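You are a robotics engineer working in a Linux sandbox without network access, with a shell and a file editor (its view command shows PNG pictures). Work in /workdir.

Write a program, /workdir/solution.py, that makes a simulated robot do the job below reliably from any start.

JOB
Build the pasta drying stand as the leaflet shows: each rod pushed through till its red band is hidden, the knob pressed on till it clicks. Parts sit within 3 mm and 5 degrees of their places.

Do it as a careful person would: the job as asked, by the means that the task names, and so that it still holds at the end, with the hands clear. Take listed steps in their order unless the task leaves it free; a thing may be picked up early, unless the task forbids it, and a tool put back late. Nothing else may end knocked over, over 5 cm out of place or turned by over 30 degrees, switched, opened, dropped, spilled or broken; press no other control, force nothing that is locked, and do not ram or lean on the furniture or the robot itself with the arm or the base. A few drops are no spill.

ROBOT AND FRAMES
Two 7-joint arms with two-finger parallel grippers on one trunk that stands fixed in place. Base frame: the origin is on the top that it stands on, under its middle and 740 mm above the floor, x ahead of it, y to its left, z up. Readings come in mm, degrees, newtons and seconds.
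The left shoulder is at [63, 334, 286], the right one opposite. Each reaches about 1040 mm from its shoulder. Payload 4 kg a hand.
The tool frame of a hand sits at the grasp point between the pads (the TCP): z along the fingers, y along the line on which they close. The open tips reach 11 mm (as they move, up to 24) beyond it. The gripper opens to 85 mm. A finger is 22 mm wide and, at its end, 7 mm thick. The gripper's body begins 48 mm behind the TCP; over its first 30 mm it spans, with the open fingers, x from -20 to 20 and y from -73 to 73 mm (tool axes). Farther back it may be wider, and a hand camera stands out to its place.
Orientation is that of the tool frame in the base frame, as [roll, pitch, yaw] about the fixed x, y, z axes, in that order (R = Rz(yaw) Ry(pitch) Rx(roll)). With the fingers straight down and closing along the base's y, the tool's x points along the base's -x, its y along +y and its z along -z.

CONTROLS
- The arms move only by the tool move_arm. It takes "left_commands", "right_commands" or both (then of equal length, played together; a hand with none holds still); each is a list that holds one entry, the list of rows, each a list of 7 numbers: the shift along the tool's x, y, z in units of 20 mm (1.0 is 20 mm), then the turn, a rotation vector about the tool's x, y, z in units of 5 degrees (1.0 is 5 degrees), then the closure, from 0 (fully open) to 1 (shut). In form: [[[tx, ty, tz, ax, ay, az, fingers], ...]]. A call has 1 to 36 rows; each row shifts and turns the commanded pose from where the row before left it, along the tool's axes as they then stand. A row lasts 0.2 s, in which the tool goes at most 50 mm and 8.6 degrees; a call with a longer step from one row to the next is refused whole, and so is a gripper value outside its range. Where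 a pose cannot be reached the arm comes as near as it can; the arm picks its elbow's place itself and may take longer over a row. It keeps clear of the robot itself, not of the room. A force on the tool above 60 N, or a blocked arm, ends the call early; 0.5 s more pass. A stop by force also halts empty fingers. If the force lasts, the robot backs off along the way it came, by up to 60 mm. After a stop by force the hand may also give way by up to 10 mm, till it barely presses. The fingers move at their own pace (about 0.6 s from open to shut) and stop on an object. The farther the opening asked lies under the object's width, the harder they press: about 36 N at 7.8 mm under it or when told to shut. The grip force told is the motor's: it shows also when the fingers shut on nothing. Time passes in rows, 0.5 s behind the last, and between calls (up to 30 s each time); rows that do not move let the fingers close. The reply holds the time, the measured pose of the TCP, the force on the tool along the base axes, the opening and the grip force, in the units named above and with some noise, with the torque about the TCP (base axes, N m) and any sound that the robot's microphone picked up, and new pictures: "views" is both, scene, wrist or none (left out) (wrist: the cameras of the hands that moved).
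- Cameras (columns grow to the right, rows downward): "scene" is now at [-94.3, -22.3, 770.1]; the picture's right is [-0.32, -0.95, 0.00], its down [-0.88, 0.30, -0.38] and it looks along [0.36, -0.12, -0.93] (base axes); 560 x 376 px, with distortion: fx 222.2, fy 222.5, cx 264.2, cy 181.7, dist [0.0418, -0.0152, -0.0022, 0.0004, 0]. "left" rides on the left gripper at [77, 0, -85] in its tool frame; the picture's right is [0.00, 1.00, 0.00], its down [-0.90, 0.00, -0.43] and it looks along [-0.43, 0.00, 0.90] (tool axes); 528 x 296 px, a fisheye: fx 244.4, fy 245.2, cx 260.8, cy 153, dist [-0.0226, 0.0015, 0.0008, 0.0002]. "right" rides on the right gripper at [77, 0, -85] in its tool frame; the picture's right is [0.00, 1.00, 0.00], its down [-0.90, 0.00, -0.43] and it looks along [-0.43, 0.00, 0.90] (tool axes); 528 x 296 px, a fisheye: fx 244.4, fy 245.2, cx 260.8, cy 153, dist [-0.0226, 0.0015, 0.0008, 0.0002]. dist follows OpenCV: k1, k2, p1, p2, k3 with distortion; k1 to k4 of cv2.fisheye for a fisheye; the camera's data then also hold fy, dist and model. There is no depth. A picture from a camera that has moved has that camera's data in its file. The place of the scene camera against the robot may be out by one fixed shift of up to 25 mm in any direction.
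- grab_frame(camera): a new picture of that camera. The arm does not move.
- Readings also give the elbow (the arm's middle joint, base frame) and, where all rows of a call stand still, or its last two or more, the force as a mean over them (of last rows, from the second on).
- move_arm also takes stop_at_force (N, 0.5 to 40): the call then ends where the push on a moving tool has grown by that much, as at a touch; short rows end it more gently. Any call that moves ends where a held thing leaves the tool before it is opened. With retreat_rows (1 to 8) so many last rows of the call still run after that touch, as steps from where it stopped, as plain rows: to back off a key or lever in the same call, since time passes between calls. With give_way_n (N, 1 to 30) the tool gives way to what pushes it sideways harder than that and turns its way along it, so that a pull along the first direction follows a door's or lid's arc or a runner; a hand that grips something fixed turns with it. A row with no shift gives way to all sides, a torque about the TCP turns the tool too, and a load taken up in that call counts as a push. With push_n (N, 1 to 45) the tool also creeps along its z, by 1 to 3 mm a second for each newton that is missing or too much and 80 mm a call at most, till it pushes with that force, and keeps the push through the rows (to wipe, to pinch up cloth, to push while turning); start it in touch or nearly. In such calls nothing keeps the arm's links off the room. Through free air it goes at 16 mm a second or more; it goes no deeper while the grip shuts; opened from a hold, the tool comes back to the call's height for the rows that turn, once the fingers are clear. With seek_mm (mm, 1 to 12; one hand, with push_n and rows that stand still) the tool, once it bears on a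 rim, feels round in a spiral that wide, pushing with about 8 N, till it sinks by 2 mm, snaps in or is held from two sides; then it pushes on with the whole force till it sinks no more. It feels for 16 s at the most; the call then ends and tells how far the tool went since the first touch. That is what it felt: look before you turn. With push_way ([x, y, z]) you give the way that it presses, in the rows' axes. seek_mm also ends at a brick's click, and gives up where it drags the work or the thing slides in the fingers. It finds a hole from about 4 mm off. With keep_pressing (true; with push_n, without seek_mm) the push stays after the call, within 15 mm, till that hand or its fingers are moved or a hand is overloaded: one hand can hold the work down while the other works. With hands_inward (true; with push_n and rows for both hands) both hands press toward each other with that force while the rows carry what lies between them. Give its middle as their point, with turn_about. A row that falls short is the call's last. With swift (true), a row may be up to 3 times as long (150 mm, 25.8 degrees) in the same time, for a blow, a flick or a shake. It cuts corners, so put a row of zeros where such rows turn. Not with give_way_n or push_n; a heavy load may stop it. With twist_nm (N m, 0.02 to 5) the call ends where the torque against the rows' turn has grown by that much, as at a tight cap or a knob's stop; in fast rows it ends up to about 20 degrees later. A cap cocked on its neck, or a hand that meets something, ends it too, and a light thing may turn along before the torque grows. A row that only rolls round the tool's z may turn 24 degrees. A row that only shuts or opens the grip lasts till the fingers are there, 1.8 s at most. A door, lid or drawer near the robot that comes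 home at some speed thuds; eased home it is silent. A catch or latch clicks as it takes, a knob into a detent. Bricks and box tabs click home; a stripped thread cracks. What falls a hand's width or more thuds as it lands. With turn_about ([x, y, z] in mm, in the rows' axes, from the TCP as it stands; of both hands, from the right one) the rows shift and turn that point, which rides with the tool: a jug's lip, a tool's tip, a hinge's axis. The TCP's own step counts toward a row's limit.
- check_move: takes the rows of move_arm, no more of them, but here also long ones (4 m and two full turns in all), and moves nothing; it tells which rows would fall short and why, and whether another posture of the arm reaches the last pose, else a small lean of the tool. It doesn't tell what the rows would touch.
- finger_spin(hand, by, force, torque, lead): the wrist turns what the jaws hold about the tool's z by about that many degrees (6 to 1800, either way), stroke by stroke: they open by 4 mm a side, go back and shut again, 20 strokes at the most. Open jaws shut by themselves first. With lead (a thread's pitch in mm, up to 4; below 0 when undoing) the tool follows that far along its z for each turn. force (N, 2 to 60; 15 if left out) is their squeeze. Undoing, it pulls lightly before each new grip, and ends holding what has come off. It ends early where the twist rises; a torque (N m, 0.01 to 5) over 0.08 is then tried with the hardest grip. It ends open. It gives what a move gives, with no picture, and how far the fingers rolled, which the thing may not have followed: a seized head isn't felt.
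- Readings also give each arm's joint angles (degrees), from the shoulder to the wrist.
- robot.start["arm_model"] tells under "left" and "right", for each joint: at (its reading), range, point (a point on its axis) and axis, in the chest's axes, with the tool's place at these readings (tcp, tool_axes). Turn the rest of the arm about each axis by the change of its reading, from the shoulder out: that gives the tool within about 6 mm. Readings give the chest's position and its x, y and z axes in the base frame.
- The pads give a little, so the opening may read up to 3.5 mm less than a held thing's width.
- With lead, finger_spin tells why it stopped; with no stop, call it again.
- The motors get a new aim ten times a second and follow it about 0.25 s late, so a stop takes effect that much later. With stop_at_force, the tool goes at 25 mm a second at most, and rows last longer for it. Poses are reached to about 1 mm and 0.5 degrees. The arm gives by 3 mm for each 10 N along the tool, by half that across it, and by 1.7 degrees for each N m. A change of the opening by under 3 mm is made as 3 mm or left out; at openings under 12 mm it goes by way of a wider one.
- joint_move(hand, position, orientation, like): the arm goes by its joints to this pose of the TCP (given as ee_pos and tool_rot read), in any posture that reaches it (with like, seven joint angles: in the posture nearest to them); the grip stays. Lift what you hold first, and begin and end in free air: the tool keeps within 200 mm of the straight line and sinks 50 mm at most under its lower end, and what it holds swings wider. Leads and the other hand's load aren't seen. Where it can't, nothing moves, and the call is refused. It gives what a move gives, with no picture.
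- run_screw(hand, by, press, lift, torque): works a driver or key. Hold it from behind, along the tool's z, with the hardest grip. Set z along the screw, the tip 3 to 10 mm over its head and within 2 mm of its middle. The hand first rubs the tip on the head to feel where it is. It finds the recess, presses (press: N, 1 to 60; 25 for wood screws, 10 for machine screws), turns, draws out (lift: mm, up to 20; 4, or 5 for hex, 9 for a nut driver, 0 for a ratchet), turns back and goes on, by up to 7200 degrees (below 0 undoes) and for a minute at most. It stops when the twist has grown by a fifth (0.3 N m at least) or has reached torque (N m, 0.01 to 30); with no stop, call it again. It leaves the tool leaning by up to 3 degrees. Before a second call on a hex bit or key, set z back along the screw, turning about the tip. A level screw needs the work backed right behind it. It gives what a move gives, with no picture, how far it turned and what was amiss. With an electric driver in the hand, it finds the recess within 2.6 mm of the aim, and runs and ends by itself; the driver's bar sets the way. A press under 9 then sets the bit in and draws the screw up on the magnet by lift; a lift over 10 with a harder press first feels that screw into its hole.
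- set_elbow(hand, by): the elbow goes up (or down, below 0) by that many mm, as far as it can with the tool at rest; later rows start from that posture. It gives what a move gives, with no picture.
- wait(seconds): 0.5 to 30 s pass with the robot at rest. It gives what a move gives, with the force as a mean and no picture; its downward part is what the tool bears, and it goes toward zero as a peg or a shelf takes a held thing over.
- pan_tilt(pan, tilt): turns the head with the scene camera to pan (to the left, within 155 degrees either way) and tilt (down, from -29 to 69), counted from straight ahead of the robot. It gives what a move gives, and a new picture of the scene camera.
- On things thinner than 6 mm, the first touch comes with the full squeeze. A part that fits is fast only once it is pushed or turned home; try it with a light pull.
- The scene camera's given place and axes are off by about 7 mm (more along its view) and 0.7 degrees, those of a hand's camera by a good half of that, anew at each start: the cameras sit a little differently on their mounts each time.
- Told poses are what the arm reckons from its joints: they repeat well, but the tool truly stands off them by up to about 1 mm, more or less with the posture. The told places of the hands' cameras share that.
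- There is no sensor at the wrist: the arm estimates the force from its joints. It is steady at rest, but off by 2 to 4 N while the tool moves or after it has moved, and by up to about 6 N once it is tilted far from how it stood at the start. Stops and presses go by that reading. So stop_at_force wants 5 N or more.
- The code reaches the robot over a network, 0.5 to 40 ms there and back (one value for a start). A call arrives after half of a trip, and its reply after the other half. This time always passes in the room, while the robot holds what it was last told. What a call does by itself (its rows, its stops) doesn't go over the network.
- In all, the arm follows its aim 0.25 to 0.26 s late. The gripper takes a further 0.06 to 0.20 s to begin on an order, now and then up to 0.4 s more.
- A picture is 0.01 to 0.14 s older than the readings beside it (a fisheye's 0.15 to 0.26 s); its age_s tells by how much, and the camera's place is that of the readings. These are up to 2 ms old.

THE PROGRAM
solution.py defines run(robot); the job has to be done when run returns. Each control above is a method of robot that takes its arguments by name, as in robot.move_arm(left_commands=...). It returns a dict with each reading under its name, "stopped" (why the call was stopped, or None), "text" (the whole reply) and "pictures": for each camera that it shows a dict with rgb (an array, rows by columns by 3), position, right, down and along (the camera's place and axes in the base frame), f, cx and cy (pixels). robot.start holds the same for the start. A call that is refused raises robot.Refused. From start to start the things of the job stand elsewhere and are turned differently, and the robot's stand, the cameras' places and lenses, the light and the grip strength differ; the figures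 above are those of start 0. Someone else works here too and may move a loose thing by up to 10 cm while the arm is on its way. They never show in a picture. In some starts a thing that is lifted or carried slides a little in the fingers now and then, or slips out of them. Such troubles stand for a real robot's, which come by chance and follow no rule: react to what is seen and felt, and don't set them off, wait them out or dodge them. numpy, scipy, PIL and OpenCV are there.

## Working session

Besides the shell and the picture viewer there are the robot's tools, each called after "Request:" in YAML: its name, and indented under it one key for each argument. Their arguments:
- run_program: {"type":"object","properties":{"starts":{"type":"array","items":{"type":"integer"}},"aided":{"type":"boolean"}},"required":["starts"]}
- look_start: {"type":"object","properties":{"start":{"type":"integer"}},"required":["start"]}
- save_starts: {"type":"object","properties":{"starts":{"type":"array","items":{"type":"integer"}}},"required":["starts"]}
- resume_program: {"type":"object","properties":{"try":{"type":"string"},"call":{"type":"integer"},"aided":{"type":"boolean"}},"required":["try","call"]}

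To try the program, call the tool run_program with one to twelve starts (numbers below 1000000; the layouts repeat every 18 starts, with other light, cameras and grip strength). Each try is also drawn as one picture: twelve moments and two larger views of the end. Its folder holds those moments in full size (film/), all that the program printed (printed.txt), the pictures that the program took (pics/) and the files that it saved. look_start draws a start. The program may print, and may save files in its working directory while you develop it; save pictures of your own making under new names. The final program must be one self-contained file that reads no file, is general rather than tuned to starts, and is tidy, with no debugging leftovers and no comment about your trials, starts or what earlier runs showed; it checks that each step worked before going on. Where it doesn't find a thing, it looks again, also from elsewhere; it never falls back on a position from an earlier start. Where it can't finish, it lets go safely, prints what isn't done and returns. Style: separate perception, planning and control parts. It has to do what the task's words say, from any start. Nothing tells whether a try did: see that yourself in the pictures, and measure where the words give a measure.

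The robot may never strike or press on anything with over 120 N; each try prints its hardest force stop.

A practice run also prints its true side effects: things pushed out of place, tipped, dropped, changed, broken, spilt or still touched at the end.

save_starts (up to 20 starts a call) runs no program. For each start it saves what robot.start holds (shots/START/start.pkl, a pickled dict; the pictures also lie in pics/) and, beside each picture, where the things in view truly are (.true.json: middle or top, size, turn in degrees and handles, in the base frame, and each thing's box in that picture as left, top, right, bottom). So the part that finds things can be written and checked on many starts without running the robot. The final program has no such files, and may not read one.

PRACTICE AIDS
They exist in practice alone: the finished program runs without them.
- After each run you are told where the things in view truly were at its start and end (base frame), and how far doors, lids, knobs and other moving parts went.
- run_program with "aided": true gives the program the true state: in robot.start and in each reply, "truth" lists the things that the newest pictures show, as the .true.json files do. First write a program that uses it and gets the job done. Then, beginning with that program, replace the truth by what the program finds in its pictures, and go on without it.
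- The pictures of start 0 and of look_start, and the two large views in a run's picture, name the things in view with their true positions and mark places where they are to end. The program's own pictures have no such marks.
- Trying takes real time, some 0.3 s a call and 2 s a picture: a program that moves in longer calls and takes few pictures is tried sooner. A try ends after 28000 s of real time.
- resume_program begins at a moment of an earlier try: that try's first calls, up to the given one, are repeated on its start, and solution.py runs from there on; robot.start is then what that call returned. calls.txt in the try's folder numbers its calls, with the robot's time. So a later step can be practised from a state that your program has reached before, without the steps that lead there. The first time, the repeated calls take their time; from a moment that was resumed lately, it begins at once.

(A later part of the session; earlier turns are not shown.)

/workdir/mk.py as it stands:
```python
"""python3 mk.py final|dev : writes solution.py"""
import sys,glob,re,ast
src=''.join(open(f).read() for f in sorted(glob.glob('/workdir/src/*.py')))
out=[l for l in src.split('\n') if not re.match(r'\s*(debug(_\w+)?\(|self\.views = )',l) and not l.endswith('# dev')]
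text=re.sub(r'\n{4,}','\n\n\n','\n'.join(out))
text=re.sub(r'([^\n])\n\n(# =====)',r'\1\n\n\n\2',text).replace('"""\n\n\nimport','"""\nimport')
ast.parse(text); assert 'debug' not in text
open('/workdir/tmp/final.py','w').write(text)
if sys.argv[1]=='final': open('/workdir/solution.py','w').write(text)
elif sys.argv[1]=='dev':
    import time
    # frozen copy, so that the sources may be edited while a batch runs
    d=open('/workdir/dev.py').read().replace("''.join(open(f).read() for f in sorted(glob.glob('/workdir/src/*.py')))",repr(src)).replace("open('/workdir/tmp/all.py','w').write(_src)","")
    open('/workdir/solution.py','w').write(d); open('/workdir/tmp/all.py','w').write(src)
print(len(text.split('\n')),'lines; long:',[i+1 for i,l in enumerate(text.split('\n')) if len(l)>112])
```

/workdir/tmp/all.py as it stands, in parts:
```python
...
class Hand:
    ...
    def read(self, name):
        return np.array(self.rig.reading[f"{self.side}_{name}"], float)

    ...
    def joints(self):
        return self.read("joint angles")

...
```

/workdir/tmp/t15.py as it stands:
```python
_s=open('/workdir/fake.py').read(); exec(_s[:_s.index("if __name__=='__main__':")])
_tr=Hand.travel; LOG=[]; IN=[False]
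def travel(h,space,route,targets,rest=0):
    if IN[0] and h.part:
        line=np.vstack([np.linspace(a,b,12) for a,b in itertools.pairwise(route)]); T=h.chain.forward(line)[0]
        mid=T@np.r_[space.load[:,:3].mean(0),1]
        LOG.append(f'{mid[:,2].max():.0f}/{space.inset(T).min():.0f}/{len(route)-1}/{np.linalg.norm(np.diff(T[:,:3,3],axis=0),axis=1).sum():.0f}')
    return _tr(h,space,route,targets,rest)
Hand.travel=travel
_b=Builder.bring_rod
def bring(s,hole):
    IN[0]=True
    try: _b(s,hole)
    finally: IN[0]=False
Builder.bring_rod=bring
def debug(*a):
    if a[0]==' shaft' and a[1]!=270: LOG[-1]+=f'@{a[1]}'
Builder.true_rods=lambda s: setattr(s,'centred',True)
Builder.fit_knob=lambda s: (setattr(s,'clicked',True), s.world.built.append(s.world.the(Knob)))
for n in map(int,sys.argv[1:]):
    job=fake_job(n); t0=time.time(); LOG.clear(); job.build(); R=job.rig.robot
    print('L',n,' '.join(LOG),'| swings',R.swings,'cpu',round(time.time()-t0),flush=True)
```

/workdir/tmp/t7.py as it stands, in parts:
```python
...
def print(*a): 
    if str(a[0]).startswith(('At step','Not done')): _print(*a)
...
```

```bash
cd /workdir && sed -e "s/^    return _tr(h,space,route,targets,rest)/    if IN[0] and h.part and mid[:,2].max()>130: print(np.round(route).astype(int), T[0,:3,3], T[-1,:3,3], 'mid z', mid[::3,2].round())\n    return _tr(h,space,route,targets,rest)/" tmp/t15.py > tmp/t16.py; export OMP_NUM_THREADS=1; (python3 tmp/t16.py 4 > tmp/a.txt 2>&1 & python3 tmp/t16.py 13 > tmp/b.txt 2>&1; wait); cat tmp/a.txt tmp/b.txt | cut -c1-220; sed -n '/^class Chain/,$p' src/d_kin.py
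```

```text
[[109 -34 123 126  44  42 -15]
 [  3  32  28 111 -21  42 -27]] [ 354.06 -482.97   98.86] [ 454.58 -448.53   95.52] mid z [ 84. 177. 206. 144.]
[[102 -37 128 118  41  46   1]
 [  0  29  30 119 -23  38 -27]] [ 354.43 -568.97   99.87] [ 406.31 -467.99   95.5 ] mid z [ 85. 184. 211. 145.]
L 4 84/14/2/144 207/39/1/376 84/50/1/102 85/61/1/105 213/72/1/392 85/83/1/130 85/94/1/183 80/106/1/317 80/81/1/354 | swings 17 cpu 48
[[110 -34 124 129  46  40   0]
 [ 19  27  32 122 -23  37 -43]] [ 345.03 -465.11   90.36] [ 410.7  -362.44   98.08] mid z [ 72. 149. 175. 130.]
L 13 80/26/1/219 83/36/1/160 83/46/1/136 83/56/1/111 84/66/1/86 83/77/1/58 84/88/2/84 84/99/2/107 175/110/1/319 | swings 4 cpu 34
class Chain:
    """Forward and inverse kinematics of one arm."""

    def __init__(self, start, side):
        model = start["arm_model"][side]
        chest = pose(start["chest position"], np.array(start["chest axes"]).T)
        self.limits = np.array(model["range"], float)
        self.points = apply(chest, model["point"])
        self.axes = unit(np.array(model["axis"]) @ chest[:3, :3].T)
        self.tool = chest @ pose(model["tcp"], np.array(model["tool_axes"]).T)
        upright = self.forward(-np.array(model["at"], float))
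        self.tool, self.points, self.axes = upright
        self.tool = frame(self.tool[:3, 3], self.tool[:3, 2], self.tool[:3, 0])
        self.shoulder = np.array([*self.points[0, :2], self.points[1, 2]])
        heights = [*self.points[[1, 3, 5], 2], self.tool[2, 3]]
        self.upper_arm, self.forearm, self.hand = np.diff(heights)
        self.signs = np.sign(self.axes[:, 1] + self.axes[:, 2])

    def forward(self, q):
        """Tool pose, joint points and joint axes; q may be a stack of postures."""
        q = np.asarray(q, float)
        stack = np.radians(q.reshape(-1, 7))
        turns = Rotation.from_rotvec((stack[..., None] * self.axes).reshape(-1, 3))
        turns = turns.as_matrix().reshape(-1, 7, 3, 3)
        links = np.tile(np.eye(4), (len(stack), 7, 1, 1))
        links[..., :3, :3] = turns
        links[..., :3, 3] = self.points - np.einsum("njab,jb->nja", turns, self.points)
        for j in range(1, 7):
            links[:, j] = links[:, j - 1] @ links[:, j]
        points = np.einsum("njab,jb->nja", links[..., :3, :3], self.points) + links[..., :3, 3]
        axes = np.einsum("njab,jb->nja", links[..., :3, :3], self.axes)
        result = links[:, 6] @ self.tool, points, axes
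        return tuple(r[0] for r in result) if q.ndim == 1 else result

    def jacobian(self, q):
        """The tool pose, and the tool's shift (in units of 300 mm) and turn by each joint."""
        tool, points, axes = self.forward(q)
        return tool, np.vstack([np.cross(axes, tool[:3, 3] - points).T / 300, axes.T])

    def follow(self, q, target):
        """The posture near q that reaches the target, or None."""
        q = np.array(q, float)
        for _ in range(25):
            tool, J = self.jacobian(q)
            error = np.r_[(target[:3, 3] - tool[:3, 3]) / 300,
                          np.radians(rotation_vector(target[:3, :3] @ tool[:3, :3].T))]
            if np.linalg.norm(error) < 5e-4:
                return q
            step = np.degrees(J.T @ np.linalg.solve(J @ J.T + 2e-4 * np.eye(6), error))
            q += step * min(1.0, 15 / np.abs(step).max())
        return None

    def room(self, q):
        """How far the nearest joint is from its end."""
        return float(np.minimum(q - self.limits[:, 0], self.limits[:, 1] - q).min())

    def agility(self, q):
        """How readily the tool moves in its worst direction; near 0, joints would whirl round."""
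        return np.linalg.svd(self.jacobian(q)[1], compute_uv=False)[-1]

    def postures(self, target):
        """Elbow-up postures that reach the target, the most relaxed first."""
        line = target[:3, 3] - self.hand * target[:3, 2] - self.shoulder
        reach, a, b = np.linalg.norm(line), self.upper_arm, self.forearm
        if not 245 < reach < a + b - 12:
            return
        line = line / reach
        up = unit(Z - line * line[2])
        lift = np.arccos((a * a + reach * reach - b * b) / (2 * a * reach))
        guesses = []
        for swivel in (0, 15, -15, 30, -30, 45, -45):
            upper = np.cos(lift) * line + np.sin(lift) * rotation(line * swivel) @ up
            fore = unit(line * reach - upper * a)
            hinge = unit(np.cross(upper, fore))
            elbow = np.column_stack([np.cross(hinge, upper), hinge, upper])
            wrist = np.column_stack([np.cross(hinge, fore), hinge, fore])
            bend = np.degrees(np.arccos(upper @ fore))
            rest = wrist.T @ target[:3, :3] @ self.tool[:3, :3].T
            for flips in itertools.product((1, -1), repeat=2):
                q = self.signs * np.r_[zyz(elbow, flips[0]), bend, zyz(rest, flips[1])]
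                if self.room(q) > 0 and max(abs(q[2]), abs(q[4])) < 125:
                    cost = (abs(swivel) + 0.25 * (abs(q[2]) + abs(q[4]))
                            + 2 * max(0, 25 - self.room(q)))
                    guesses.append((cost, q))
        for _, guess in sorted(guesses, key=lambda g: g[0]):
            q = self.follow(guess, target)
            if q is not None and self.room(q) > 3:
                yield q


def zyz(matrix, flip):
    """Euler angles about z, y, z; flip is the sign of the middle one."""
    return np.degrees([np.arctan2(flip * matrix[1, 2], flip * matrix[0, 2]),
                       flip * np.arccos(np.clip(matrix[2, 2], -1, 1)),
                       np.arctan2(flip * matrix[2, 1], -flip * matrix[2, 0])])
```

```bash
cd /workdir && python3 - <<'EOF'
import glob,re,numpy as np
for f in sorted(glob.glob('runs/06[123]_start*/joints.txt')):
    odd=[];n=0;J=[]
    for l in open(f):
        g=re.findall(r'\[([^\]]*)\]',l)
        p=np.array(g[2].split(','),float); q=np.array(g[3].split(','),float); w=float(l.split(']')[4].split()[1])
        if 9<w<13.5 and 80<p[2]<105:
            n+=1; J.append(q)
            if abs(q[2])>90: odd.append(q.round().astype(int).tolist()[:3])
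    log=open(f.replace('joints','log')).read()
    print(f[5:17],n,'max|q2|',np.abs(np.array(J)[:,2]).max().round(),'min q1',np.array(J)[:,1].min().round(),odd[:3],'right swings',log.count('swing right'))
EOF
```

```text
061_start268 9 max|q2| 33.0 min q1 22.0 [] right swings 1
061_start271 12 max|q2| 115.0 min q1 -34.0 [[86, -34, 115], [86, -34, 115]] right swings 13
061_start273 17 max|q2| 50.0 min q1 17.0 [] right swings 10
062_start361 12 max|q2| 44.0 min q1 24.0 [] right swings 12
062_start363 11 max|q2| 34.0 min q1 32.0 [] right swings 9
062_start364 12 max|q2| 42.0 min q1 21.0 [] right swings 5
062_start365 9 max|q2| 38.0 min q1 22.0 [] right swings 2
062_start368 11 max|q2| 32.0 min q1 27.0 [] right swings 4
062_start369 9 max|q2| 38.0 min q1 25.0 [] right swings 2
062_start373 9 max|q2| 40.0 min q1 24.0 [] right swings 9
062_start374 9 max|q2| 13.0 min q1 21.0 [] right swings 2
062_start375 9 max|q2| 20.0 min q1 24.0 [] right swings 2
062_start377 10 max|q2| 33.0 min q1 21.0 [] right swings 13
063_start360 9 max|q2| 18.0 min q1 30.0 [] right swings 8
063_start362 9 max|q2| 29.0 min q1 31.0 [] right swings 48
063_start363 9 max|q2| 27.0 min q1 30.0 [] right swings 8
063_start368 9 max|q2| 14.0 min q1 25.0 [] right swings 2
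063_start370 13 max|q2| 36.0 min q1 21.0 [] right swings 91
063_start371 9 max|q2| 35.0 min q1 21.0 [] right swings 3
063_start374 9 max|q2| 14.0 min q1 20.0 [] right swings 4
```

```bash
cd /workdir && export OMP_NUM_THREADS=1; (timeout 400 python3 fake.py 0 17 7 > tmp/a.txt 2>&1 & timeout 400 python3 fake.py 5 9 16 > tmp/b.txt 2>&1; wait); cat tmp/a.txt tmp/b.txt | grep -E "LAYOUT|At step|Not done|built|time|Trace|Error" | paste -sd' ' | sed 's/LAYOUT/\nLAYOUT/g' | cut -c1-300; python3 mk.py final && cp solution.py tmp/final_v11.py && rm -rf src_v11 && cp -r src src_v11
```

```text
LAYOUT 0 The stand is built.   time 770 calls 395 pics 156 swings 29 cpu 73 
LAYOUT 17 The stand is built.   time 779 calls 388 pics 158 swings 22 cpu 71 
LAYOUT 7 The stand is built.   time 738 calls 369 pics 154 swings 10 cpu 88 
LAYOUT 5 The stand is built.   time 724 calls 373 pics 156 swings 9 cpu 85 
LAYOUT 9 The stand is built.   time 756 calls 379 pics 158 swings 13 cpu 86 
LAYOUT 16 The stand is built.   time 749 calls 373 pics 158 swings 9 cpu 68
2881 lines; long: []
```

Request:
run_program:
  starts: [398,400,401,402,403,404,406,407,409,410,411,413]
  aided: false

```text
start 398: the program ran to its end; ended at 906 s after 534 calls; force stops 0; side effects: none; picture: runs/064_start398/film.png
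truly, at the start (base frame, mm): lower foot bar middle [248.0, -190.0, 15.0], turned 74.0 degrees; upper foot bar middle [216.0, 62.0, 15.0], turned 170.0 degrees; drilled post middle [319.0, 162.0, 27.0], turned 90.0 degrees; drying rod middle [325.0, -657.0, 18.0], turned 180.0 degrees; drying rod middle [325.0, -627.0, 18.0], turned 180.0 degrees; drying rod middle [325.0, -598.0, 18.0], turned 180.0 degrees; drying rod middle [325.0, -569.0, 18.0], turned 180.0 degrees; drying rod middle [325.0, -541.0, 18.0], turned 180.0 degrees; drying rod middle [325.0, -512.0, 18.0], turned 180.0 degrees; drying rod middle [325.0, -483.0, 18.0], turned 180.0 degrees; drying rod middle [325.0, -734.0, 6.0], turned -6.0 degrees; drying rod middle [440.0, -312.0, 6.0], turned 67.0 degrees; acorn knob middle [455.0, -64.0, 17.0], turned 45.0 degrees; leaflet middle [-26.0, -618.0, 133.0], turned 103.0 degrees
truly, at the end (base frame, mm): lower foot bar middle [306.0, -80.0, 15.0], turned 117.0 degrees; upper foot bar middle [306.0, -80.0, 15.0], turned -153.0 degrees; drilled post middle [306.0, -80.0, 174.0], turned -64.0 degrees; drying rod middle [305.0, -80.0, 291.0], turned 76.0 degrees; drying rod middle [306.0, -81.0, 271.0], turned 56.0 degrees; drying rod middle [306.0, -81.0, 251.0], turned 36.0 degrees; drying rod middle [306.0, -81.0, 231.0], turned 16.0 degrees; drying rod middle [305.0, -80.0, 211.0], turned -4.0 degrees; drying rod middle [306.0, -80.0, 191.0], turned -23.0 degrees; drying rod middle [306.0, -80.0, 171.0], turned -44.0 degrees; drying rod middle [306.0, -80.0, 311.0], turned -84.0 degrees; drying rod middle [305.0, -81.0, 151.0], turned 116.0 degrees; acorn knob middle [306.0, -80.0, 353.0], turned -15.0 degrees; brood frame middle [235.0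, 711.0, 65.0], turned 90.0 degrees
The stand is built.

start 400: the program ran to its end; ended at 1117 s after 649 calls; force stops 0; side effects: none; picture: runs/064_start400/film.png
truly, at the start (base frame, mm): lower foot bar middle [180.0, -237.0, 15.0], turned 88.0 degrees; upper foot bar middle [194.0, 30.0, 15.0], turned 16.0 degrees; drilled post middle [219.0, 162.0, 27.0], turned 90.0 degrees; drying rod middle [225.0, -657.0, 18.0], turned 180.0 degrees; drying rod middle [222.0, -761.0, 6.0], turned 167.0 degrees; drying rod middle [225.0, -598.0, 18.0], turned 180.0 degrees; drying rod middle [225.0, -569.0, 18.0], turned 180.0 degrees; drying rod middle [225.0, -541.0, 18.0], turned 180.0 degrees; drying rod middle [225.0, -512.0, 18.0], turned 180.0 degrees; drying rod middle [225.0, -483.0, 18.0], turned 180.0 degrees; drying rod middle [324.0, -206.0, 6.0], turned 116.0 degrees; drying rod middle [225.0, -425.0, 18.0], turned 180.0 degrees; acorn knob middle [10.0, -168.0, 17.0], turned 30.0 degrees
truly, at the end (base frame, mm): lower foot bar middle [280.0, -86.0, 15.0], turned 120.0 degrees; upper foot bar middle [280.0, -86.0, 15.0], turned -150.0 degrees; drilled post middle [280.0, -86.0, 174.0], turned -62.0 degrees; drying rod middle [280.0, -85.0, 271.0], turned 59.0 degrees; drying rod middle [280.0, -86.0, 291.0], turned 78.0 degrees; drying rod middle [281.0, -85.0, 251.0], turned 39.0 degrees; drying rod middle [280.0, -86.0, 231.0], turned 19.0 degrees; drying rod middle [280.0, -85.0, 211.0], turned -1.0 degrees; drying rod middle [280.0, -85.0, 191.0], turned -21.0 degrees; drying rod middle [281.0, -86.0, 171.0], turned -40.0 degrees; drying rod middle [280.0, -85.0, 311.0], turned 99.0 degrees; drying rod middle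 [280.0, -85.0, 151.0], turned -61.0 degrees; acorn knob middle [280.0, -86.0, 353.0], turned 22.0 degrees; brood frame middle [135.0, 711.0, 65.0], turned 90.0 degrees
At step 12: the right arm was stopped on its way (stopped in row 7 (right hand): the held thing left the tool; the commanded pose is now the measured one).
At step 13: the left arm was stopped on its way (it fell short).
The stand is built.

start 401: the program ran to its end; ended at 983 s after 576 calls; force stops 0; side effects: none; picture: runs/064_start401/film.png
truly, at the start (base frame, mm): lower foot bar middle [243.0, -50.0, 15.0], turned -112.0 degrees; upper foot bar middle [275.0, 164.0, 15.0], turned 4.0 degrees; drilled post middle [269.0, 262.0, 27.0], turned 90.0 degrees; drying rod middle [162.0, -658.0, 6.0], turned 22.0 degrees; drying rod middle [275.0, -527.0, 18.0], turned 180.0 degrees; drying rod middle [275.0, -498.0, 18.0], turned 180.0 degrees; drying rod middle [211.0, -468.0, 16.0], turned 0.0 degrees; drying rod middle [275.0, -441.0, 18.0], turned 180.0 degrees; drying rod middle [275.0, -412.0, 18.0], turned 180.0 degrees; drying rod middle [275.0, -383.0, 18.0], turned 180.0 degrees; drying rod middle [275.0, -354.0, 18.0], turned 180.0 degrees; drying rod middle [275.0, -325.0, 18.0], turned 180.0 degrees; acorn knob middle [335.0, -257.0, 17.0], turned -67.0 degrees
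truly, at the end (base frame, mm): lower foot bar middle [300.0, -10.0, 15.0], turned -56.0 degrees; upper foot bar middle [301.0, -11.0, 15.0], turned -146.0 degrees; drilled post middle [301.0, -10.0, 174.0], turned -57.0 degrees; drying rod middle [300.0, -11.0, 311.0], turned -77.0 degrees; drying rod middle [301.0, -11.0, 271.0], turned 63.0 degrees; drying rod middle [301.0, -11.0, 251.0], turned 43.0 degrees; drying rod middle [301.0, -10.0, 291.0], turned -96.0 degrees; drying rod middle [301.0, -10.0, 231.0], turned 24.0 degrees; drying rod middle [301.0, -10.0, 211.0], turned 3.0 degrees; drying rod middle [301.0, -10.0, 191.0], turned -17.0 degrees; drying rod middle [301.0, -10.0, 171.0], turned -36.0 degrees; drying rod middle [301.0, -10.0, 151.0], turned -56.0 degrees; acorn knob middle [301.0, -10.0, 353.0], turned -59.0 degrees
At step 12: the fingers missed the rod.
The stand is built.

start 402: the program ran to its end; ended at 1016 s after 614 calls; force stops 0; side effects: none; picture: runs/064_start402/film.png
truly, at the start (base frame, mm): lower foot bar middle [193.0, -135.0, 15.0], turned 160.0 degrees; upper foot bar middle [276.0, 126.0, 15.0], turned 172.0 degrees; drilled post middle [219.0, 212.0, 27.0], turned 90.0 degrees; drying rod middle [225.0, -607.0, 18.0], turned 180.0 degrees; drying rod middle [225.0, -577.0, 18.0], turned 180.0 degrees; drying rod middle [225.0, -548.0, 18.0], turned 180.0 degrees; drying rod middle [225.0, -519.0, 18.0], turned 180.0 degrees; drying rod middle [241.0, -695.0, 6.0], turned -5.0 degrees; drying rod middle [225.0, -462.0, 18.0], turned 180.0 degrees; drying rod middle [225.0, -433.0, 18.0], turned 180.0 degrees; drying rod middle [225.0, -404.0, 18.0], turned 180.0 degrees; drying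 rod middle [242.0, -245.0, 6.0], turned -2.0 degrees; acorn knob middle [165.0, -21.0, 17.0], turned 155.0 degrees
truly, at the end (base frame, mm): lower foot bar middle [275.0, -82.0, 15.0], turned 121.0 degrees; upper foot bar middle [275.0, -82.0, 15.0], turned -149.0 degrees; drilled post middle [275.0, -82.0, 174.0], turned -61.0 degrees; drying rod middle [275.0, -82.0, 291.0], turned 80.0 degrees; drying rod middle [276.0, -83.0, 271.0], turned 60.0 degrees; drying rod middle [276.0, -83.0, 251.0], turned 40.0 degrees; drying rod middle [276.0, -83.0, 231.0], turned 20.0 degrees; drying rod middle [275.0, -82.0, 311.0], turned -80.0 degrees; drying rod middle [275.0, -82.0, 211.0], turned 0.0 degrees; drying rod middle [276.0, -82.0, 191.0], turned -20.0 degrees; drying rod middle [276.0, -82.0, 171.0], turned -39.0 degrees; drying rod middle [276.0, -82.0, 151.0], turned 120.0 degrees; acorn knob middle [275.0, -82.0, 353.0], turned 10.0 degrees
The stand is built.

start 403: the program ran to its end; ended at 991 s after 561 calls; force stops 0; side effects: none; picture: runs/064_start403/film.png
truly, at the start (base frame, mm): lower foot bar middle [171.0, -208.0, 15.0], turned 102.0 degrees; upper foot bar middle [212.0, 32.0, 15.0], turned -16.0 degrees; drilled post middle [219.0, 162.0, 27.0], turned 90.0 degrees; drying rod middle [247.0, -717.0, 6.0], turned 11.0 degrees; drying rod middle [225.0, -626.0, 18.0], turned -180.0 degrees; drying rod middle [225.0, -597.0, 18.0], turned -180.0 degrees; drying rod middle [225.0, -568.0, 18.0], turned -180.0 degrees; drying rod middle [225.0, -541.0, 18.0], turned 180.0 degrees; drying rod middle [225.0, -512.0, 18.0], turned 180.0 degrees; drying rod middle [225.0, -483.0, 18.0], turned 180.0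 degrees; drying rod middle [225.0, -454.0, 18.0], turned 180.0 degrees; drying rod middle [225.0, -425.0, 18.0], turned 180.0 degrees; acorn knob middle [303.0, -194.0, 17.0], turned -13.0 degrees
truly, at the end (base frame, mm): lower foot bar middle [282.0, -119.0, 15.0], turned 119.0 degrees; upper foot bar middle [282.0, -119.0, 15.0], turned -151.0 degrees; drilled post middle [282.0, -119.0, 174.0], turned -63.0 degrees; drying rod middle [282.0, -118.0, 311.0], turned -83.0 degrees; drying rod middle [282.0, -118.0, 291.0], turned 78.0 degrees; drying rod middle [282.0, -118.0, 271.0], turned 58.0 degrees; drying rod middle [282.0, -119.0, 251.0], turned 38.0 degrees; drying rod middle [281.0, -118.0, 231.0], turned 19.0 degrees; drying rod middle [281.0, -118.0, 211.0], turned -2.0 degrees; drying rod middle [281.0, -118.0, 191.0], turned -22.0 degrees; drying rod middle [281.0, -118.0, 171.0], turned -41.0 degrees; drying rod middle [282.0, -118.0, 151.0], turned -62.0 degrees; acorn knob middle [282.0, -119.0, 353.0], turned -84.0 degrees; brood frame middle [135.0, 711.0, 65.0], turned 90.0 degrees
At step 2: the upper foot bar does not lie in the fingers as it should.
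The stand is built.

start 404: the program ran to its end; ended at 1051 s after 635 calls; force stops 0; side effects: none; picture: runs/064_start404/film.png
truly, at the start (base frame, mm): lower foot bar middle [165.0, -232.0, 15.0], turned -1.0 degrees; upper foot bar middle [236.0, -2.0, 15.0], turned 134.0 degrees; drilled post middle [269.0, 162.0, 27.0], turned 90.0 degrees; drying rod middle [275.0, -657.0, 18.0], turned 180.0 degrees; drying rod middle [275.0, -627.0, 18.0], turned 180.0 degrees; drying rod middle [260.0, -754.0, 6.0], turned -153.0 degrees; drying rod middle [275.0, -569.0, 18.0], turned 180.0 degrees; drying rod middle [275.0, -541.0, 18.0], turned 180.0 degrees; drying rod middle [275.0, -512.0, 18.0], turned 180.0 degrees; drying rod middle [275.0, -483.0, 18.0], turned 180.0 degrees; drying rod middle [275.0, -454.0, 18.0], turned 180.0 degrees; drying rod middle [293.0, -356.0, 6.0], turned 3.0 degrees; acorn knob middle [360.0, -150.0, 17.0], turned 90.0 degrees
truly, at the end (base frame, mm): lower foot bar middle [328.0, -195.0, 15.0], turned 100.0 degrees; upper foot bar middle [328.0, -195.0, 15.0], turned -170.0 degrees; drilled post middle [328.0, -195.0, 174.0], turned -82.0 degrees; drying rod middle [329.0, -195.0, 271.0], turned 38.0 degrees; drying rod middle [329.0, -195.0, 251.0], turned 18.0 degrees; drying rod middle [329.0, -195.0, 311.0], turned -102.0 degrees; drying rod middle [328.0, -196.0, 231.0], turned -2.0 degrees; drying rod middle [329.0, -195.0, 291.0], turned -121.0 degrees; drying rod middle [329.0, -196.0, 211.0], turned -22.0 degrees; drying rod middle [328.0, -195.0, 191.0], turned -41.0 degrees; drying rod middle [328.0, -194.0, 171.0], turned -61.0 degrees; drying rod middle [329.0, -194.0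, 151.0], turned 98.0 degrees; acorn knob middle [328.0, -195.0, 353.0], turned 71.0 degrees
At step 1: the fingers missed the knob.
The stand is built.

start 406: the program ran to its end; ended at 1066 s after 595 calls; force stops 0; side effects: none; picture: runs/064_start406/film.png
truly, at the start (base frame, mm): lower foot bar middle [359.0, -249.0, 15.0], turned 102.0 degrees; upper foot bar middle [181.0, 78.0, 15.0], turned 180.0 degrees; drilled post middle [219.0, 162.0, 27.0], turned 90.0 degrees; drying rod middle [225.0, -657.0, 18.0], turned 180.0 degrees; drying rod middle [126.0, -745.0, 6.0], turned -19.0 degrees; drying rod middle [225.0, -597.0, 18.0], turned -180.0 degrees; drying rod middle [225.0, -568.0, 18.0], turned -180.0 degrees; drying rod middle [225.0, -541.0, 18.0], turned 180.0 degrees; drying rod middle [225.0, -512.0, 18.0], turned 180.0 degrees; drying rod middle [64.0, -168.0, 6.0], turned -34.0 degrees; drying rod middle [247.0, -239.0, 6.0], turned -88.0 degrees; drying rod middle [225.0, -425.0, 18.0], turned 180.0 degrees; acorn knob middle [317.0, -68.0, 17.0], turned -120.0 degrees
truly, at the end (base frame, mm): lower foot bar middle [275.0, -89.0, 15.0], turned 121.0 degrees; upper foot bar middle [275.0, -89.0, 15.0], turned 31.0 degrees; drilled post middle [275.0, -89.0, 174.0], turned -60.0 degrees; drying rod middle [275.0, -89.0, 291.0], turned 81.0 degrees; drying rod middle [275.0, -89.0, 311.0], turned -80.0 degrees; drying rod middle [276.0, -89.0, 271.0], turned 60.0 degrees; drying rod middle [275.0, -90.0, 251.0], turned 40.0 degrees; drying rod middle [275.0, -89.0, 211.0], turned 0.0 degrees; drying rod middle [275.0, -89.0, 191.0], turned -19.0 degrees; drying rod middle [274.0, -89.0, 151.0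], turned 120.0 degrees; drying rod middle [275.0, -88.0, 231.0], turned 20.0 degrees; drying rod middle [274.0, -88.0, 171.0], turned -40.0 degrees; acorn knob middle [275.0, -89.0, 353.0], turned 8.0 degrees; brood frame middle [135.0, 711.0, 65.0], turned 90.0 degrees
The stand is built.

start 407: the program ran to its end; ended at 942 s after 552 calls; force stops 0; side effects: none; picture: runs/064_start407/film.png
truly, at the start (base frame, mm): lower foot bar middle [77.0, -161.0, 15.0], turned 31.0 degrees; upper foot bar middle [196.0, 37.0, 15.0], turned -4.0 degrees; drilled post middle [219.0, 162.0, 27.0], turned 90.0 degrees; drying rod middle [245.0, -739.0, 6.0], turned 167.0 degrees; drying rod middle [201.0, -657.0, 18.0], turned 0.0 degrees; drying rod middle [225.0, -598.0, 18.0], turned 180.0 degrees; drying rod middle [225.0, -569.0, 18.0], turned 180.0 degrees; drying rod middle [225.0, -541.0, 18.0], turned 180.0 degrees; drying rod middle [225.0, -512.0, 18.0], turned 180.0 degrees; drying rod middle [225.0, -483.0, 18.0], turned 180.0 degrees; drying rod middle [225.0, -454.0, 18.0], turned 180.0 degrees; drying rod middle [225.0, -425.0, 18.0], turned 180.0 degrees; acorn knob middle [239.0, -367.0, 17.0], turned -92.0 degrees
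truly, at the end (base frame, mm): lower foot bar middle [279.0, -98.0, 15.0], turned 121.0 degrees; upper foot bar middle [279.0, -98.0, 15.0], turned 31.0 degrees; drilled post middle [279.0, -98.0, 174.0], turned -61.0 degrees; drying rod middle [280.0, -97.0, 291.0], turned 79.0 degrees; drying rod middle [280.0, -96.0, 311.0], turned 100.0 degrees; drying rod middle [280.0, -98.0, 271.0], turned 60.0 degrees; drying rod middle [280.0, -98.0, 251.0], turned 40.0 degrees; drying rod middle [280.0, -97.0, 231.0], turned 20.0 degrees; drying rod middle [280.0, -97.0, 211.0], turned 0.0 degrees; drying rod middle [280.0, -97.0, 191.0], turned -19.0 degrees; drying rod middle [280.0, -98.0, 171.0], turned -40.0 degrees; drying rod middle [280.0, -98.0, 151.0], turned -60.0 degrees; acorn knob middle [279.0, -98.0, 353.0], turned -69.0 degrees; brood frame middle [135.0, 711.0, 65.0], turned 90.0 degrees
The stand is built.

start 409: the program ran to its end; ended at 1899 s after 448 calls; force stops 0; side effects: none; picture: runs/064_start409/film.png
truly, at the start (base frame, mm): lower foot bar middle [178.0, 75.0, 15.0], turned -73.0 degrees; upper foot bar middle [408.0, 107.0, 15.0], turned -75.0 degrees; drilled post middle [269.0, 412.0, 27.0], turned 90.0 degrees; drying rod middle [275.0, -407.0, 18.0], turned 180.0 degrees; drying rod middle [275.0, -377.0, 18.0], turned 180.0 degrees; drying rod middle [275.0, -348.0, 18.0], turned 180.0 degrees; drying rod middle [225.0, -510.0, 6.0], turned -160.0 degrees; drying rod middle [275.0, -291.0, 18.0], turned 180.0 degrees; drying rod middle [275.0, -262.0, 18.0], turned 180.0 degrees; drying rod middle [275.0, -233.0, 18.0], turned 180.0 degrees; drying rod middle [275.0, -204.0, 18.0], turned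 180.0 degrees; drying rod middle [275.0, -138.0, 6.0], turned 4.0 degrees; acorn knob middle [351.0, 479.0, 17.0], turned -51.0 degrees
truly, at the end (base frame, mm): lower foot bar middle [178.0, 75.0, 15.0], turned -73.0 degrees; upper foot bar middle [408.0, 107.0, 15.0], turned -75.0 degrees; drilled post middle [269.0, 412.0, 27.0], turned 90.0 degrees; drying rod middle [275.0, -407.0, 18.0], turned 180.0 degrees; drying rod middle [275.0, -377.0, 18.0], turned 180.0 degrees; drying rod middle [275.0, -348.0, 18.0], turned 180.0 degrees; drying rod middle [225.0, -510.0, 6.0], turned -160.0 degrees; drying rod middle [275.0, -291.0, 18.0], turned 180.0 degrees; drying rod middle [275.0, -262.0, 18.0], turned 180.0 degrees; drying rod middle [275.0, -233.0, 18.0], turned 180.0 degrees; drying rod middle [275.0, -204.0, 18.0], turned 180.0 degrees; drying rod middle [275.0, -138.0, 6.0], turned 4.0 degrees; acorn knob middle [351.0, 479.0, 17.0], turned -51.0 degrees
At step 1: the upper foot bar cannot be found.
At step 1: the upper foot bar cannot be found.
At step 1: the upper foot bar cannot be found.
At step 1: the upper foot bar cannot be found.
At step 1: the upper foot bar cannot be found.
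At step 1: the upper foot bar cannot be found.
At step 1: the upper foot bar cannot be found.
At step 1: the upper foot bar cannot be found.
At step 1: the upper foot bar cannot be found.
At step 1: the upper foot bar cannot be found.
At step 1: the upper foot bar cannot be found.
At step 1: the upper foot bar cannot be found.
Not done: lower foot bar: 1 of 1 not fitted; upper foot bar: 1 of 1 not fitted; post: 1 of 1 not fitted; rod: 9 of 9 not fitted; knob: 1 of 1 not fitted; the rods were not all seen to be centred; the knob has not clicked.

start 410: the program ran to its end; ended at 1060 s after 602 calls; force stops 0; side effects: none; picture: runs/064_start410/film.png
truly, at the start (base frame, mm): lower foot bar middle [182.0, -241.0, 15.0], turned 107.0 degrees; upper foot bar middle [273.0, 92.0, 15.0], turned 4.0 degrees; drilled post middle [219.0, 162.0, 27.0], turned 90.0 degrees; drying rod middle [108.0, -761.0, 6.0], turned -177.0 degrees; drying rod middle [225.0, -627.0, 18.0], turned 180.0 degrees; drying rod middle [225.0, -598.0, 18.0], turned 180.0 degrees; drying rod middle [225.0, -569.0, 18.0], turned 180.0 degrees; drying rod middle [225.0, -541.0, 18.0], turned 180.0 degrees; drying rod middle [225.0, -512.0, 18.0], turned 180.0 degrees; drying rod middle [338.0, -193.0, 6.0], turned 106.0 degrees; drying rod middle [225.0, -454.0, 18.0], turned 180.0 degrees; drying rod middle [225.0, -425.0, 18.0], turned 180.0 degrees; acorn knob middle [94.0, -44.0, 17.0], turned -131.0 degrees
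truly, at the end (base frame, mm): lower foot bar middle [283.0, -176.0, 15.0], turned 107.0 degrees; upper foot bar middle [283.0, -176.0, 15.0], turned 17.0 degrees; drilled post middle [283.0, -176.0, 174.0], turned -75.0 degrees; drying rod middle [283.0, -176.0, 311.0], turned 86.0 degrees; drying rod middle [284.0, -176.0, 291.0], turned 66.0 degrees; drying rod middle [283.0, -177.0, 271.0], turned 45.0 degrees; drying rod middle [283.0, -177.0, 251.0], turned 25.0 degrees; drying rod middle [284.0, -176.0, 231.0], turned 6.0 degrees; drying rod middle [283.0, -176.0, 211.0], turned -14.0 degrees; drying rod middle [282.0, -175.0, 151.0], turned 106.0 degrees; drying rod middle [283.0, -176.0, 191.0], turned -34.0 degrees; drying rod middle [283.0, -175.0, 171.0], turned -55.0 degrees; acorn knob middle [283.0, -176.0, 353.0], turned 25.0 degrees; brood frame middle [135.0, 711.0, 65.0], turned 90.0 degrees
At step 1: the rod is not where it was.
At step 2: the fingers met something at the upper foot bar.
The stand is built.

start 411: the program ran to its end; ended at 936 s after 541 calls; force stops 0; side effects: none; picture: runs/064_start411/film.png
truly, at the start (base frame, mm): lower foot bar middle [308.0, -295.0, 15.0], turned -4.0 degrees; upper foot bar middle [256.0, 36.0, 15.0], turned 142.0 degrees; drilled post middle [269.0, 212.0, 27.0], turned 90.0 degrees; drying rod middle [275.0, -607.0, 18.0], turned 180.0 degrees; drying rod middle [275.0, -577.0, 18.0], turned 180.0 degrees; drying rod middle [275.0, -548.0, 18.0], turned 180.0 degrees; drying rod middle [209.0, -699.0, 6.0], turned -5.0 degrees; drying rod middle [275.0, -491.0, 18.0], turned 180.0 degrees; drying rod middle [275.0, -462.0, 18.0], turned 180.0 degrees; drying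 rod middle [275.0, -433.0, 18.0], turned 180.0 degrees; drying rod middle [275.0, -404.0, 18.0], turned 180.0 degrees; drying rod middle [275.0, -375.0, 18.0], turned 180.0 degrees; acorn knob middle [328.0, -134.0, 17.0], turned 28.0 degrees
truly, at the end (base frame, mm): lower foot bar middle [306.0, -147.0, 15.0], turned -72.0 degrees; upper foot bar middle [306.0, -147.0, 15.0], turned -162.0 degrees; drilled post middle [306.0, -147.0, 174.0], turned -74.0 degrees; drying rod middle [306.0, -147.0, 291.0], turned 66.0 degrees; drying rod middle [307.0, -147.0, 271.0], turned 46.0 degrees; drying rod middle [307.0, -147.0, 251.0], turned 26.0 degrees; drying rod middle [307.0, -145.0, 311.0], turned -94.0 degrees; drying rod middle [306.0, -146.0, 231.0], turned 7.0 degrees; drying rod middle [306.0, -146.0, 211.0], turned -13.0 degrees; drying rod middle [307.0, -146.0, 191.0], turned -34.0 degrees; drying rod middle [307.0, -147.0, 171.0], turned -53.0 degrees; drying rod middle [307.0, -147.0, 151.0], turned -72.0 degrees; acorn knob middle [306.0, -147.0, 353.0], turned 62.0 degrees
The stand is built.

start 413: the program ran to its end; ended at 2327 s after 1004 calls; force stops 0; side effects: ps rod on the floor; picture: runs/064_start413/film.png
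truly, at the start (base frame, mm): lower foot bar middle [187.0, -203.0, 15.0], turned 92.0 degrees; upper foot bar middle [348.0, -45.0, 15.0], turned 80.0 degrees; drilled post middle [219.0, 162.0, 27.0], turned 90.0 degrees; drying rod middle [173.0, -769.0, 6.0], turned 175.0 degrees; drying rod middle [225.0, -627.0, 18.0], turned 180.0 degrees; drying rod middle [225.0, -598.0, 18.0], turned 180.0 degrees; drying rod middle [225.0, -569.0, 18.0], turned 180.0 degrees; drying rod middle [261.0, -220.0, 6.0], turned -90.0 degrees; drying rod middle [225.0, -512.0, 18.0], turned 180.0 degrees; drying rod middle [225.0, -483.0, 18.0], turned 180.0 degrees; drying rod middle [225.0, -454.0, 18.0], turned 180.0 degrees; drying rod middle [225.0, -425.0, 18.0], turned 180.0 degrees; acorn knob middle [100.0, -220.0, 17.0], turned -52.0 degrees
truly, at the end (base frame, mm): lower foot bar middle [238.0, -21.0, 15.0], turned 156.0 degrees; upper foot bar middle [238.0, -22.0, 15.0], turned -114.0 degrees; drilled post middle [238.0, -22.0, 174.0], turned -26.0 degrees; drying rod middle [237.0, -22.0, 291.0], turned 115.0 degrees; drying rod middle [239.0, -22.0, 271.0], turned 94.0 degrees; drying rod middle [238.0, -21.0, 251.0], turned 75.0 degrees; drying rod middle [238.0, -22.0, 231.0], turned 54.0 degrees; drying rod middle [878.0, -507.0, -734.0], turned -37.0 degrees; drying rod middle [238.0, -21.0, 211.0], turned 35.0 degrees; drying rod middle [237.0, -22.0, 191.0], turned 15.0 degrees; drying rod middle [238.0, -21.0, 171.0], turned -6.0 degrees; drying rod middle [236.0, -20.0, 151.0], turned -25.0 degrees; acorn knob middle [100.0, -220.0, 17.0], turned -52.0 degrees; brood frame middle [135.0, 711.0, 65.0], turned 90.0 degrees
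At step 4: the rod could not be raised (stopped in row 4 (right hand): the held thing left the tool; the commanded pose is now the measured one).
At step 12: a rod is missing.
At step 12: a rod is missing.
At step 12: a rod is missing.
At step 12: a rod is missing.
At step 12: a rod is missing.
At step 12: a rod is missing.
At step 12: a rod is missing.
At step 12: a rod is missing.
At step 12: a rod is missing.
At step 12: a rod is missing.
At step 12: a rod is missing.
At step 12: a rod is missing.
At step 12: a rod is missing.
Not done: rod: 1 of 9 not fitted; knob: 1 of 1 not fitted; the rods were not all seen to be centred; the knob has not clicked.
```

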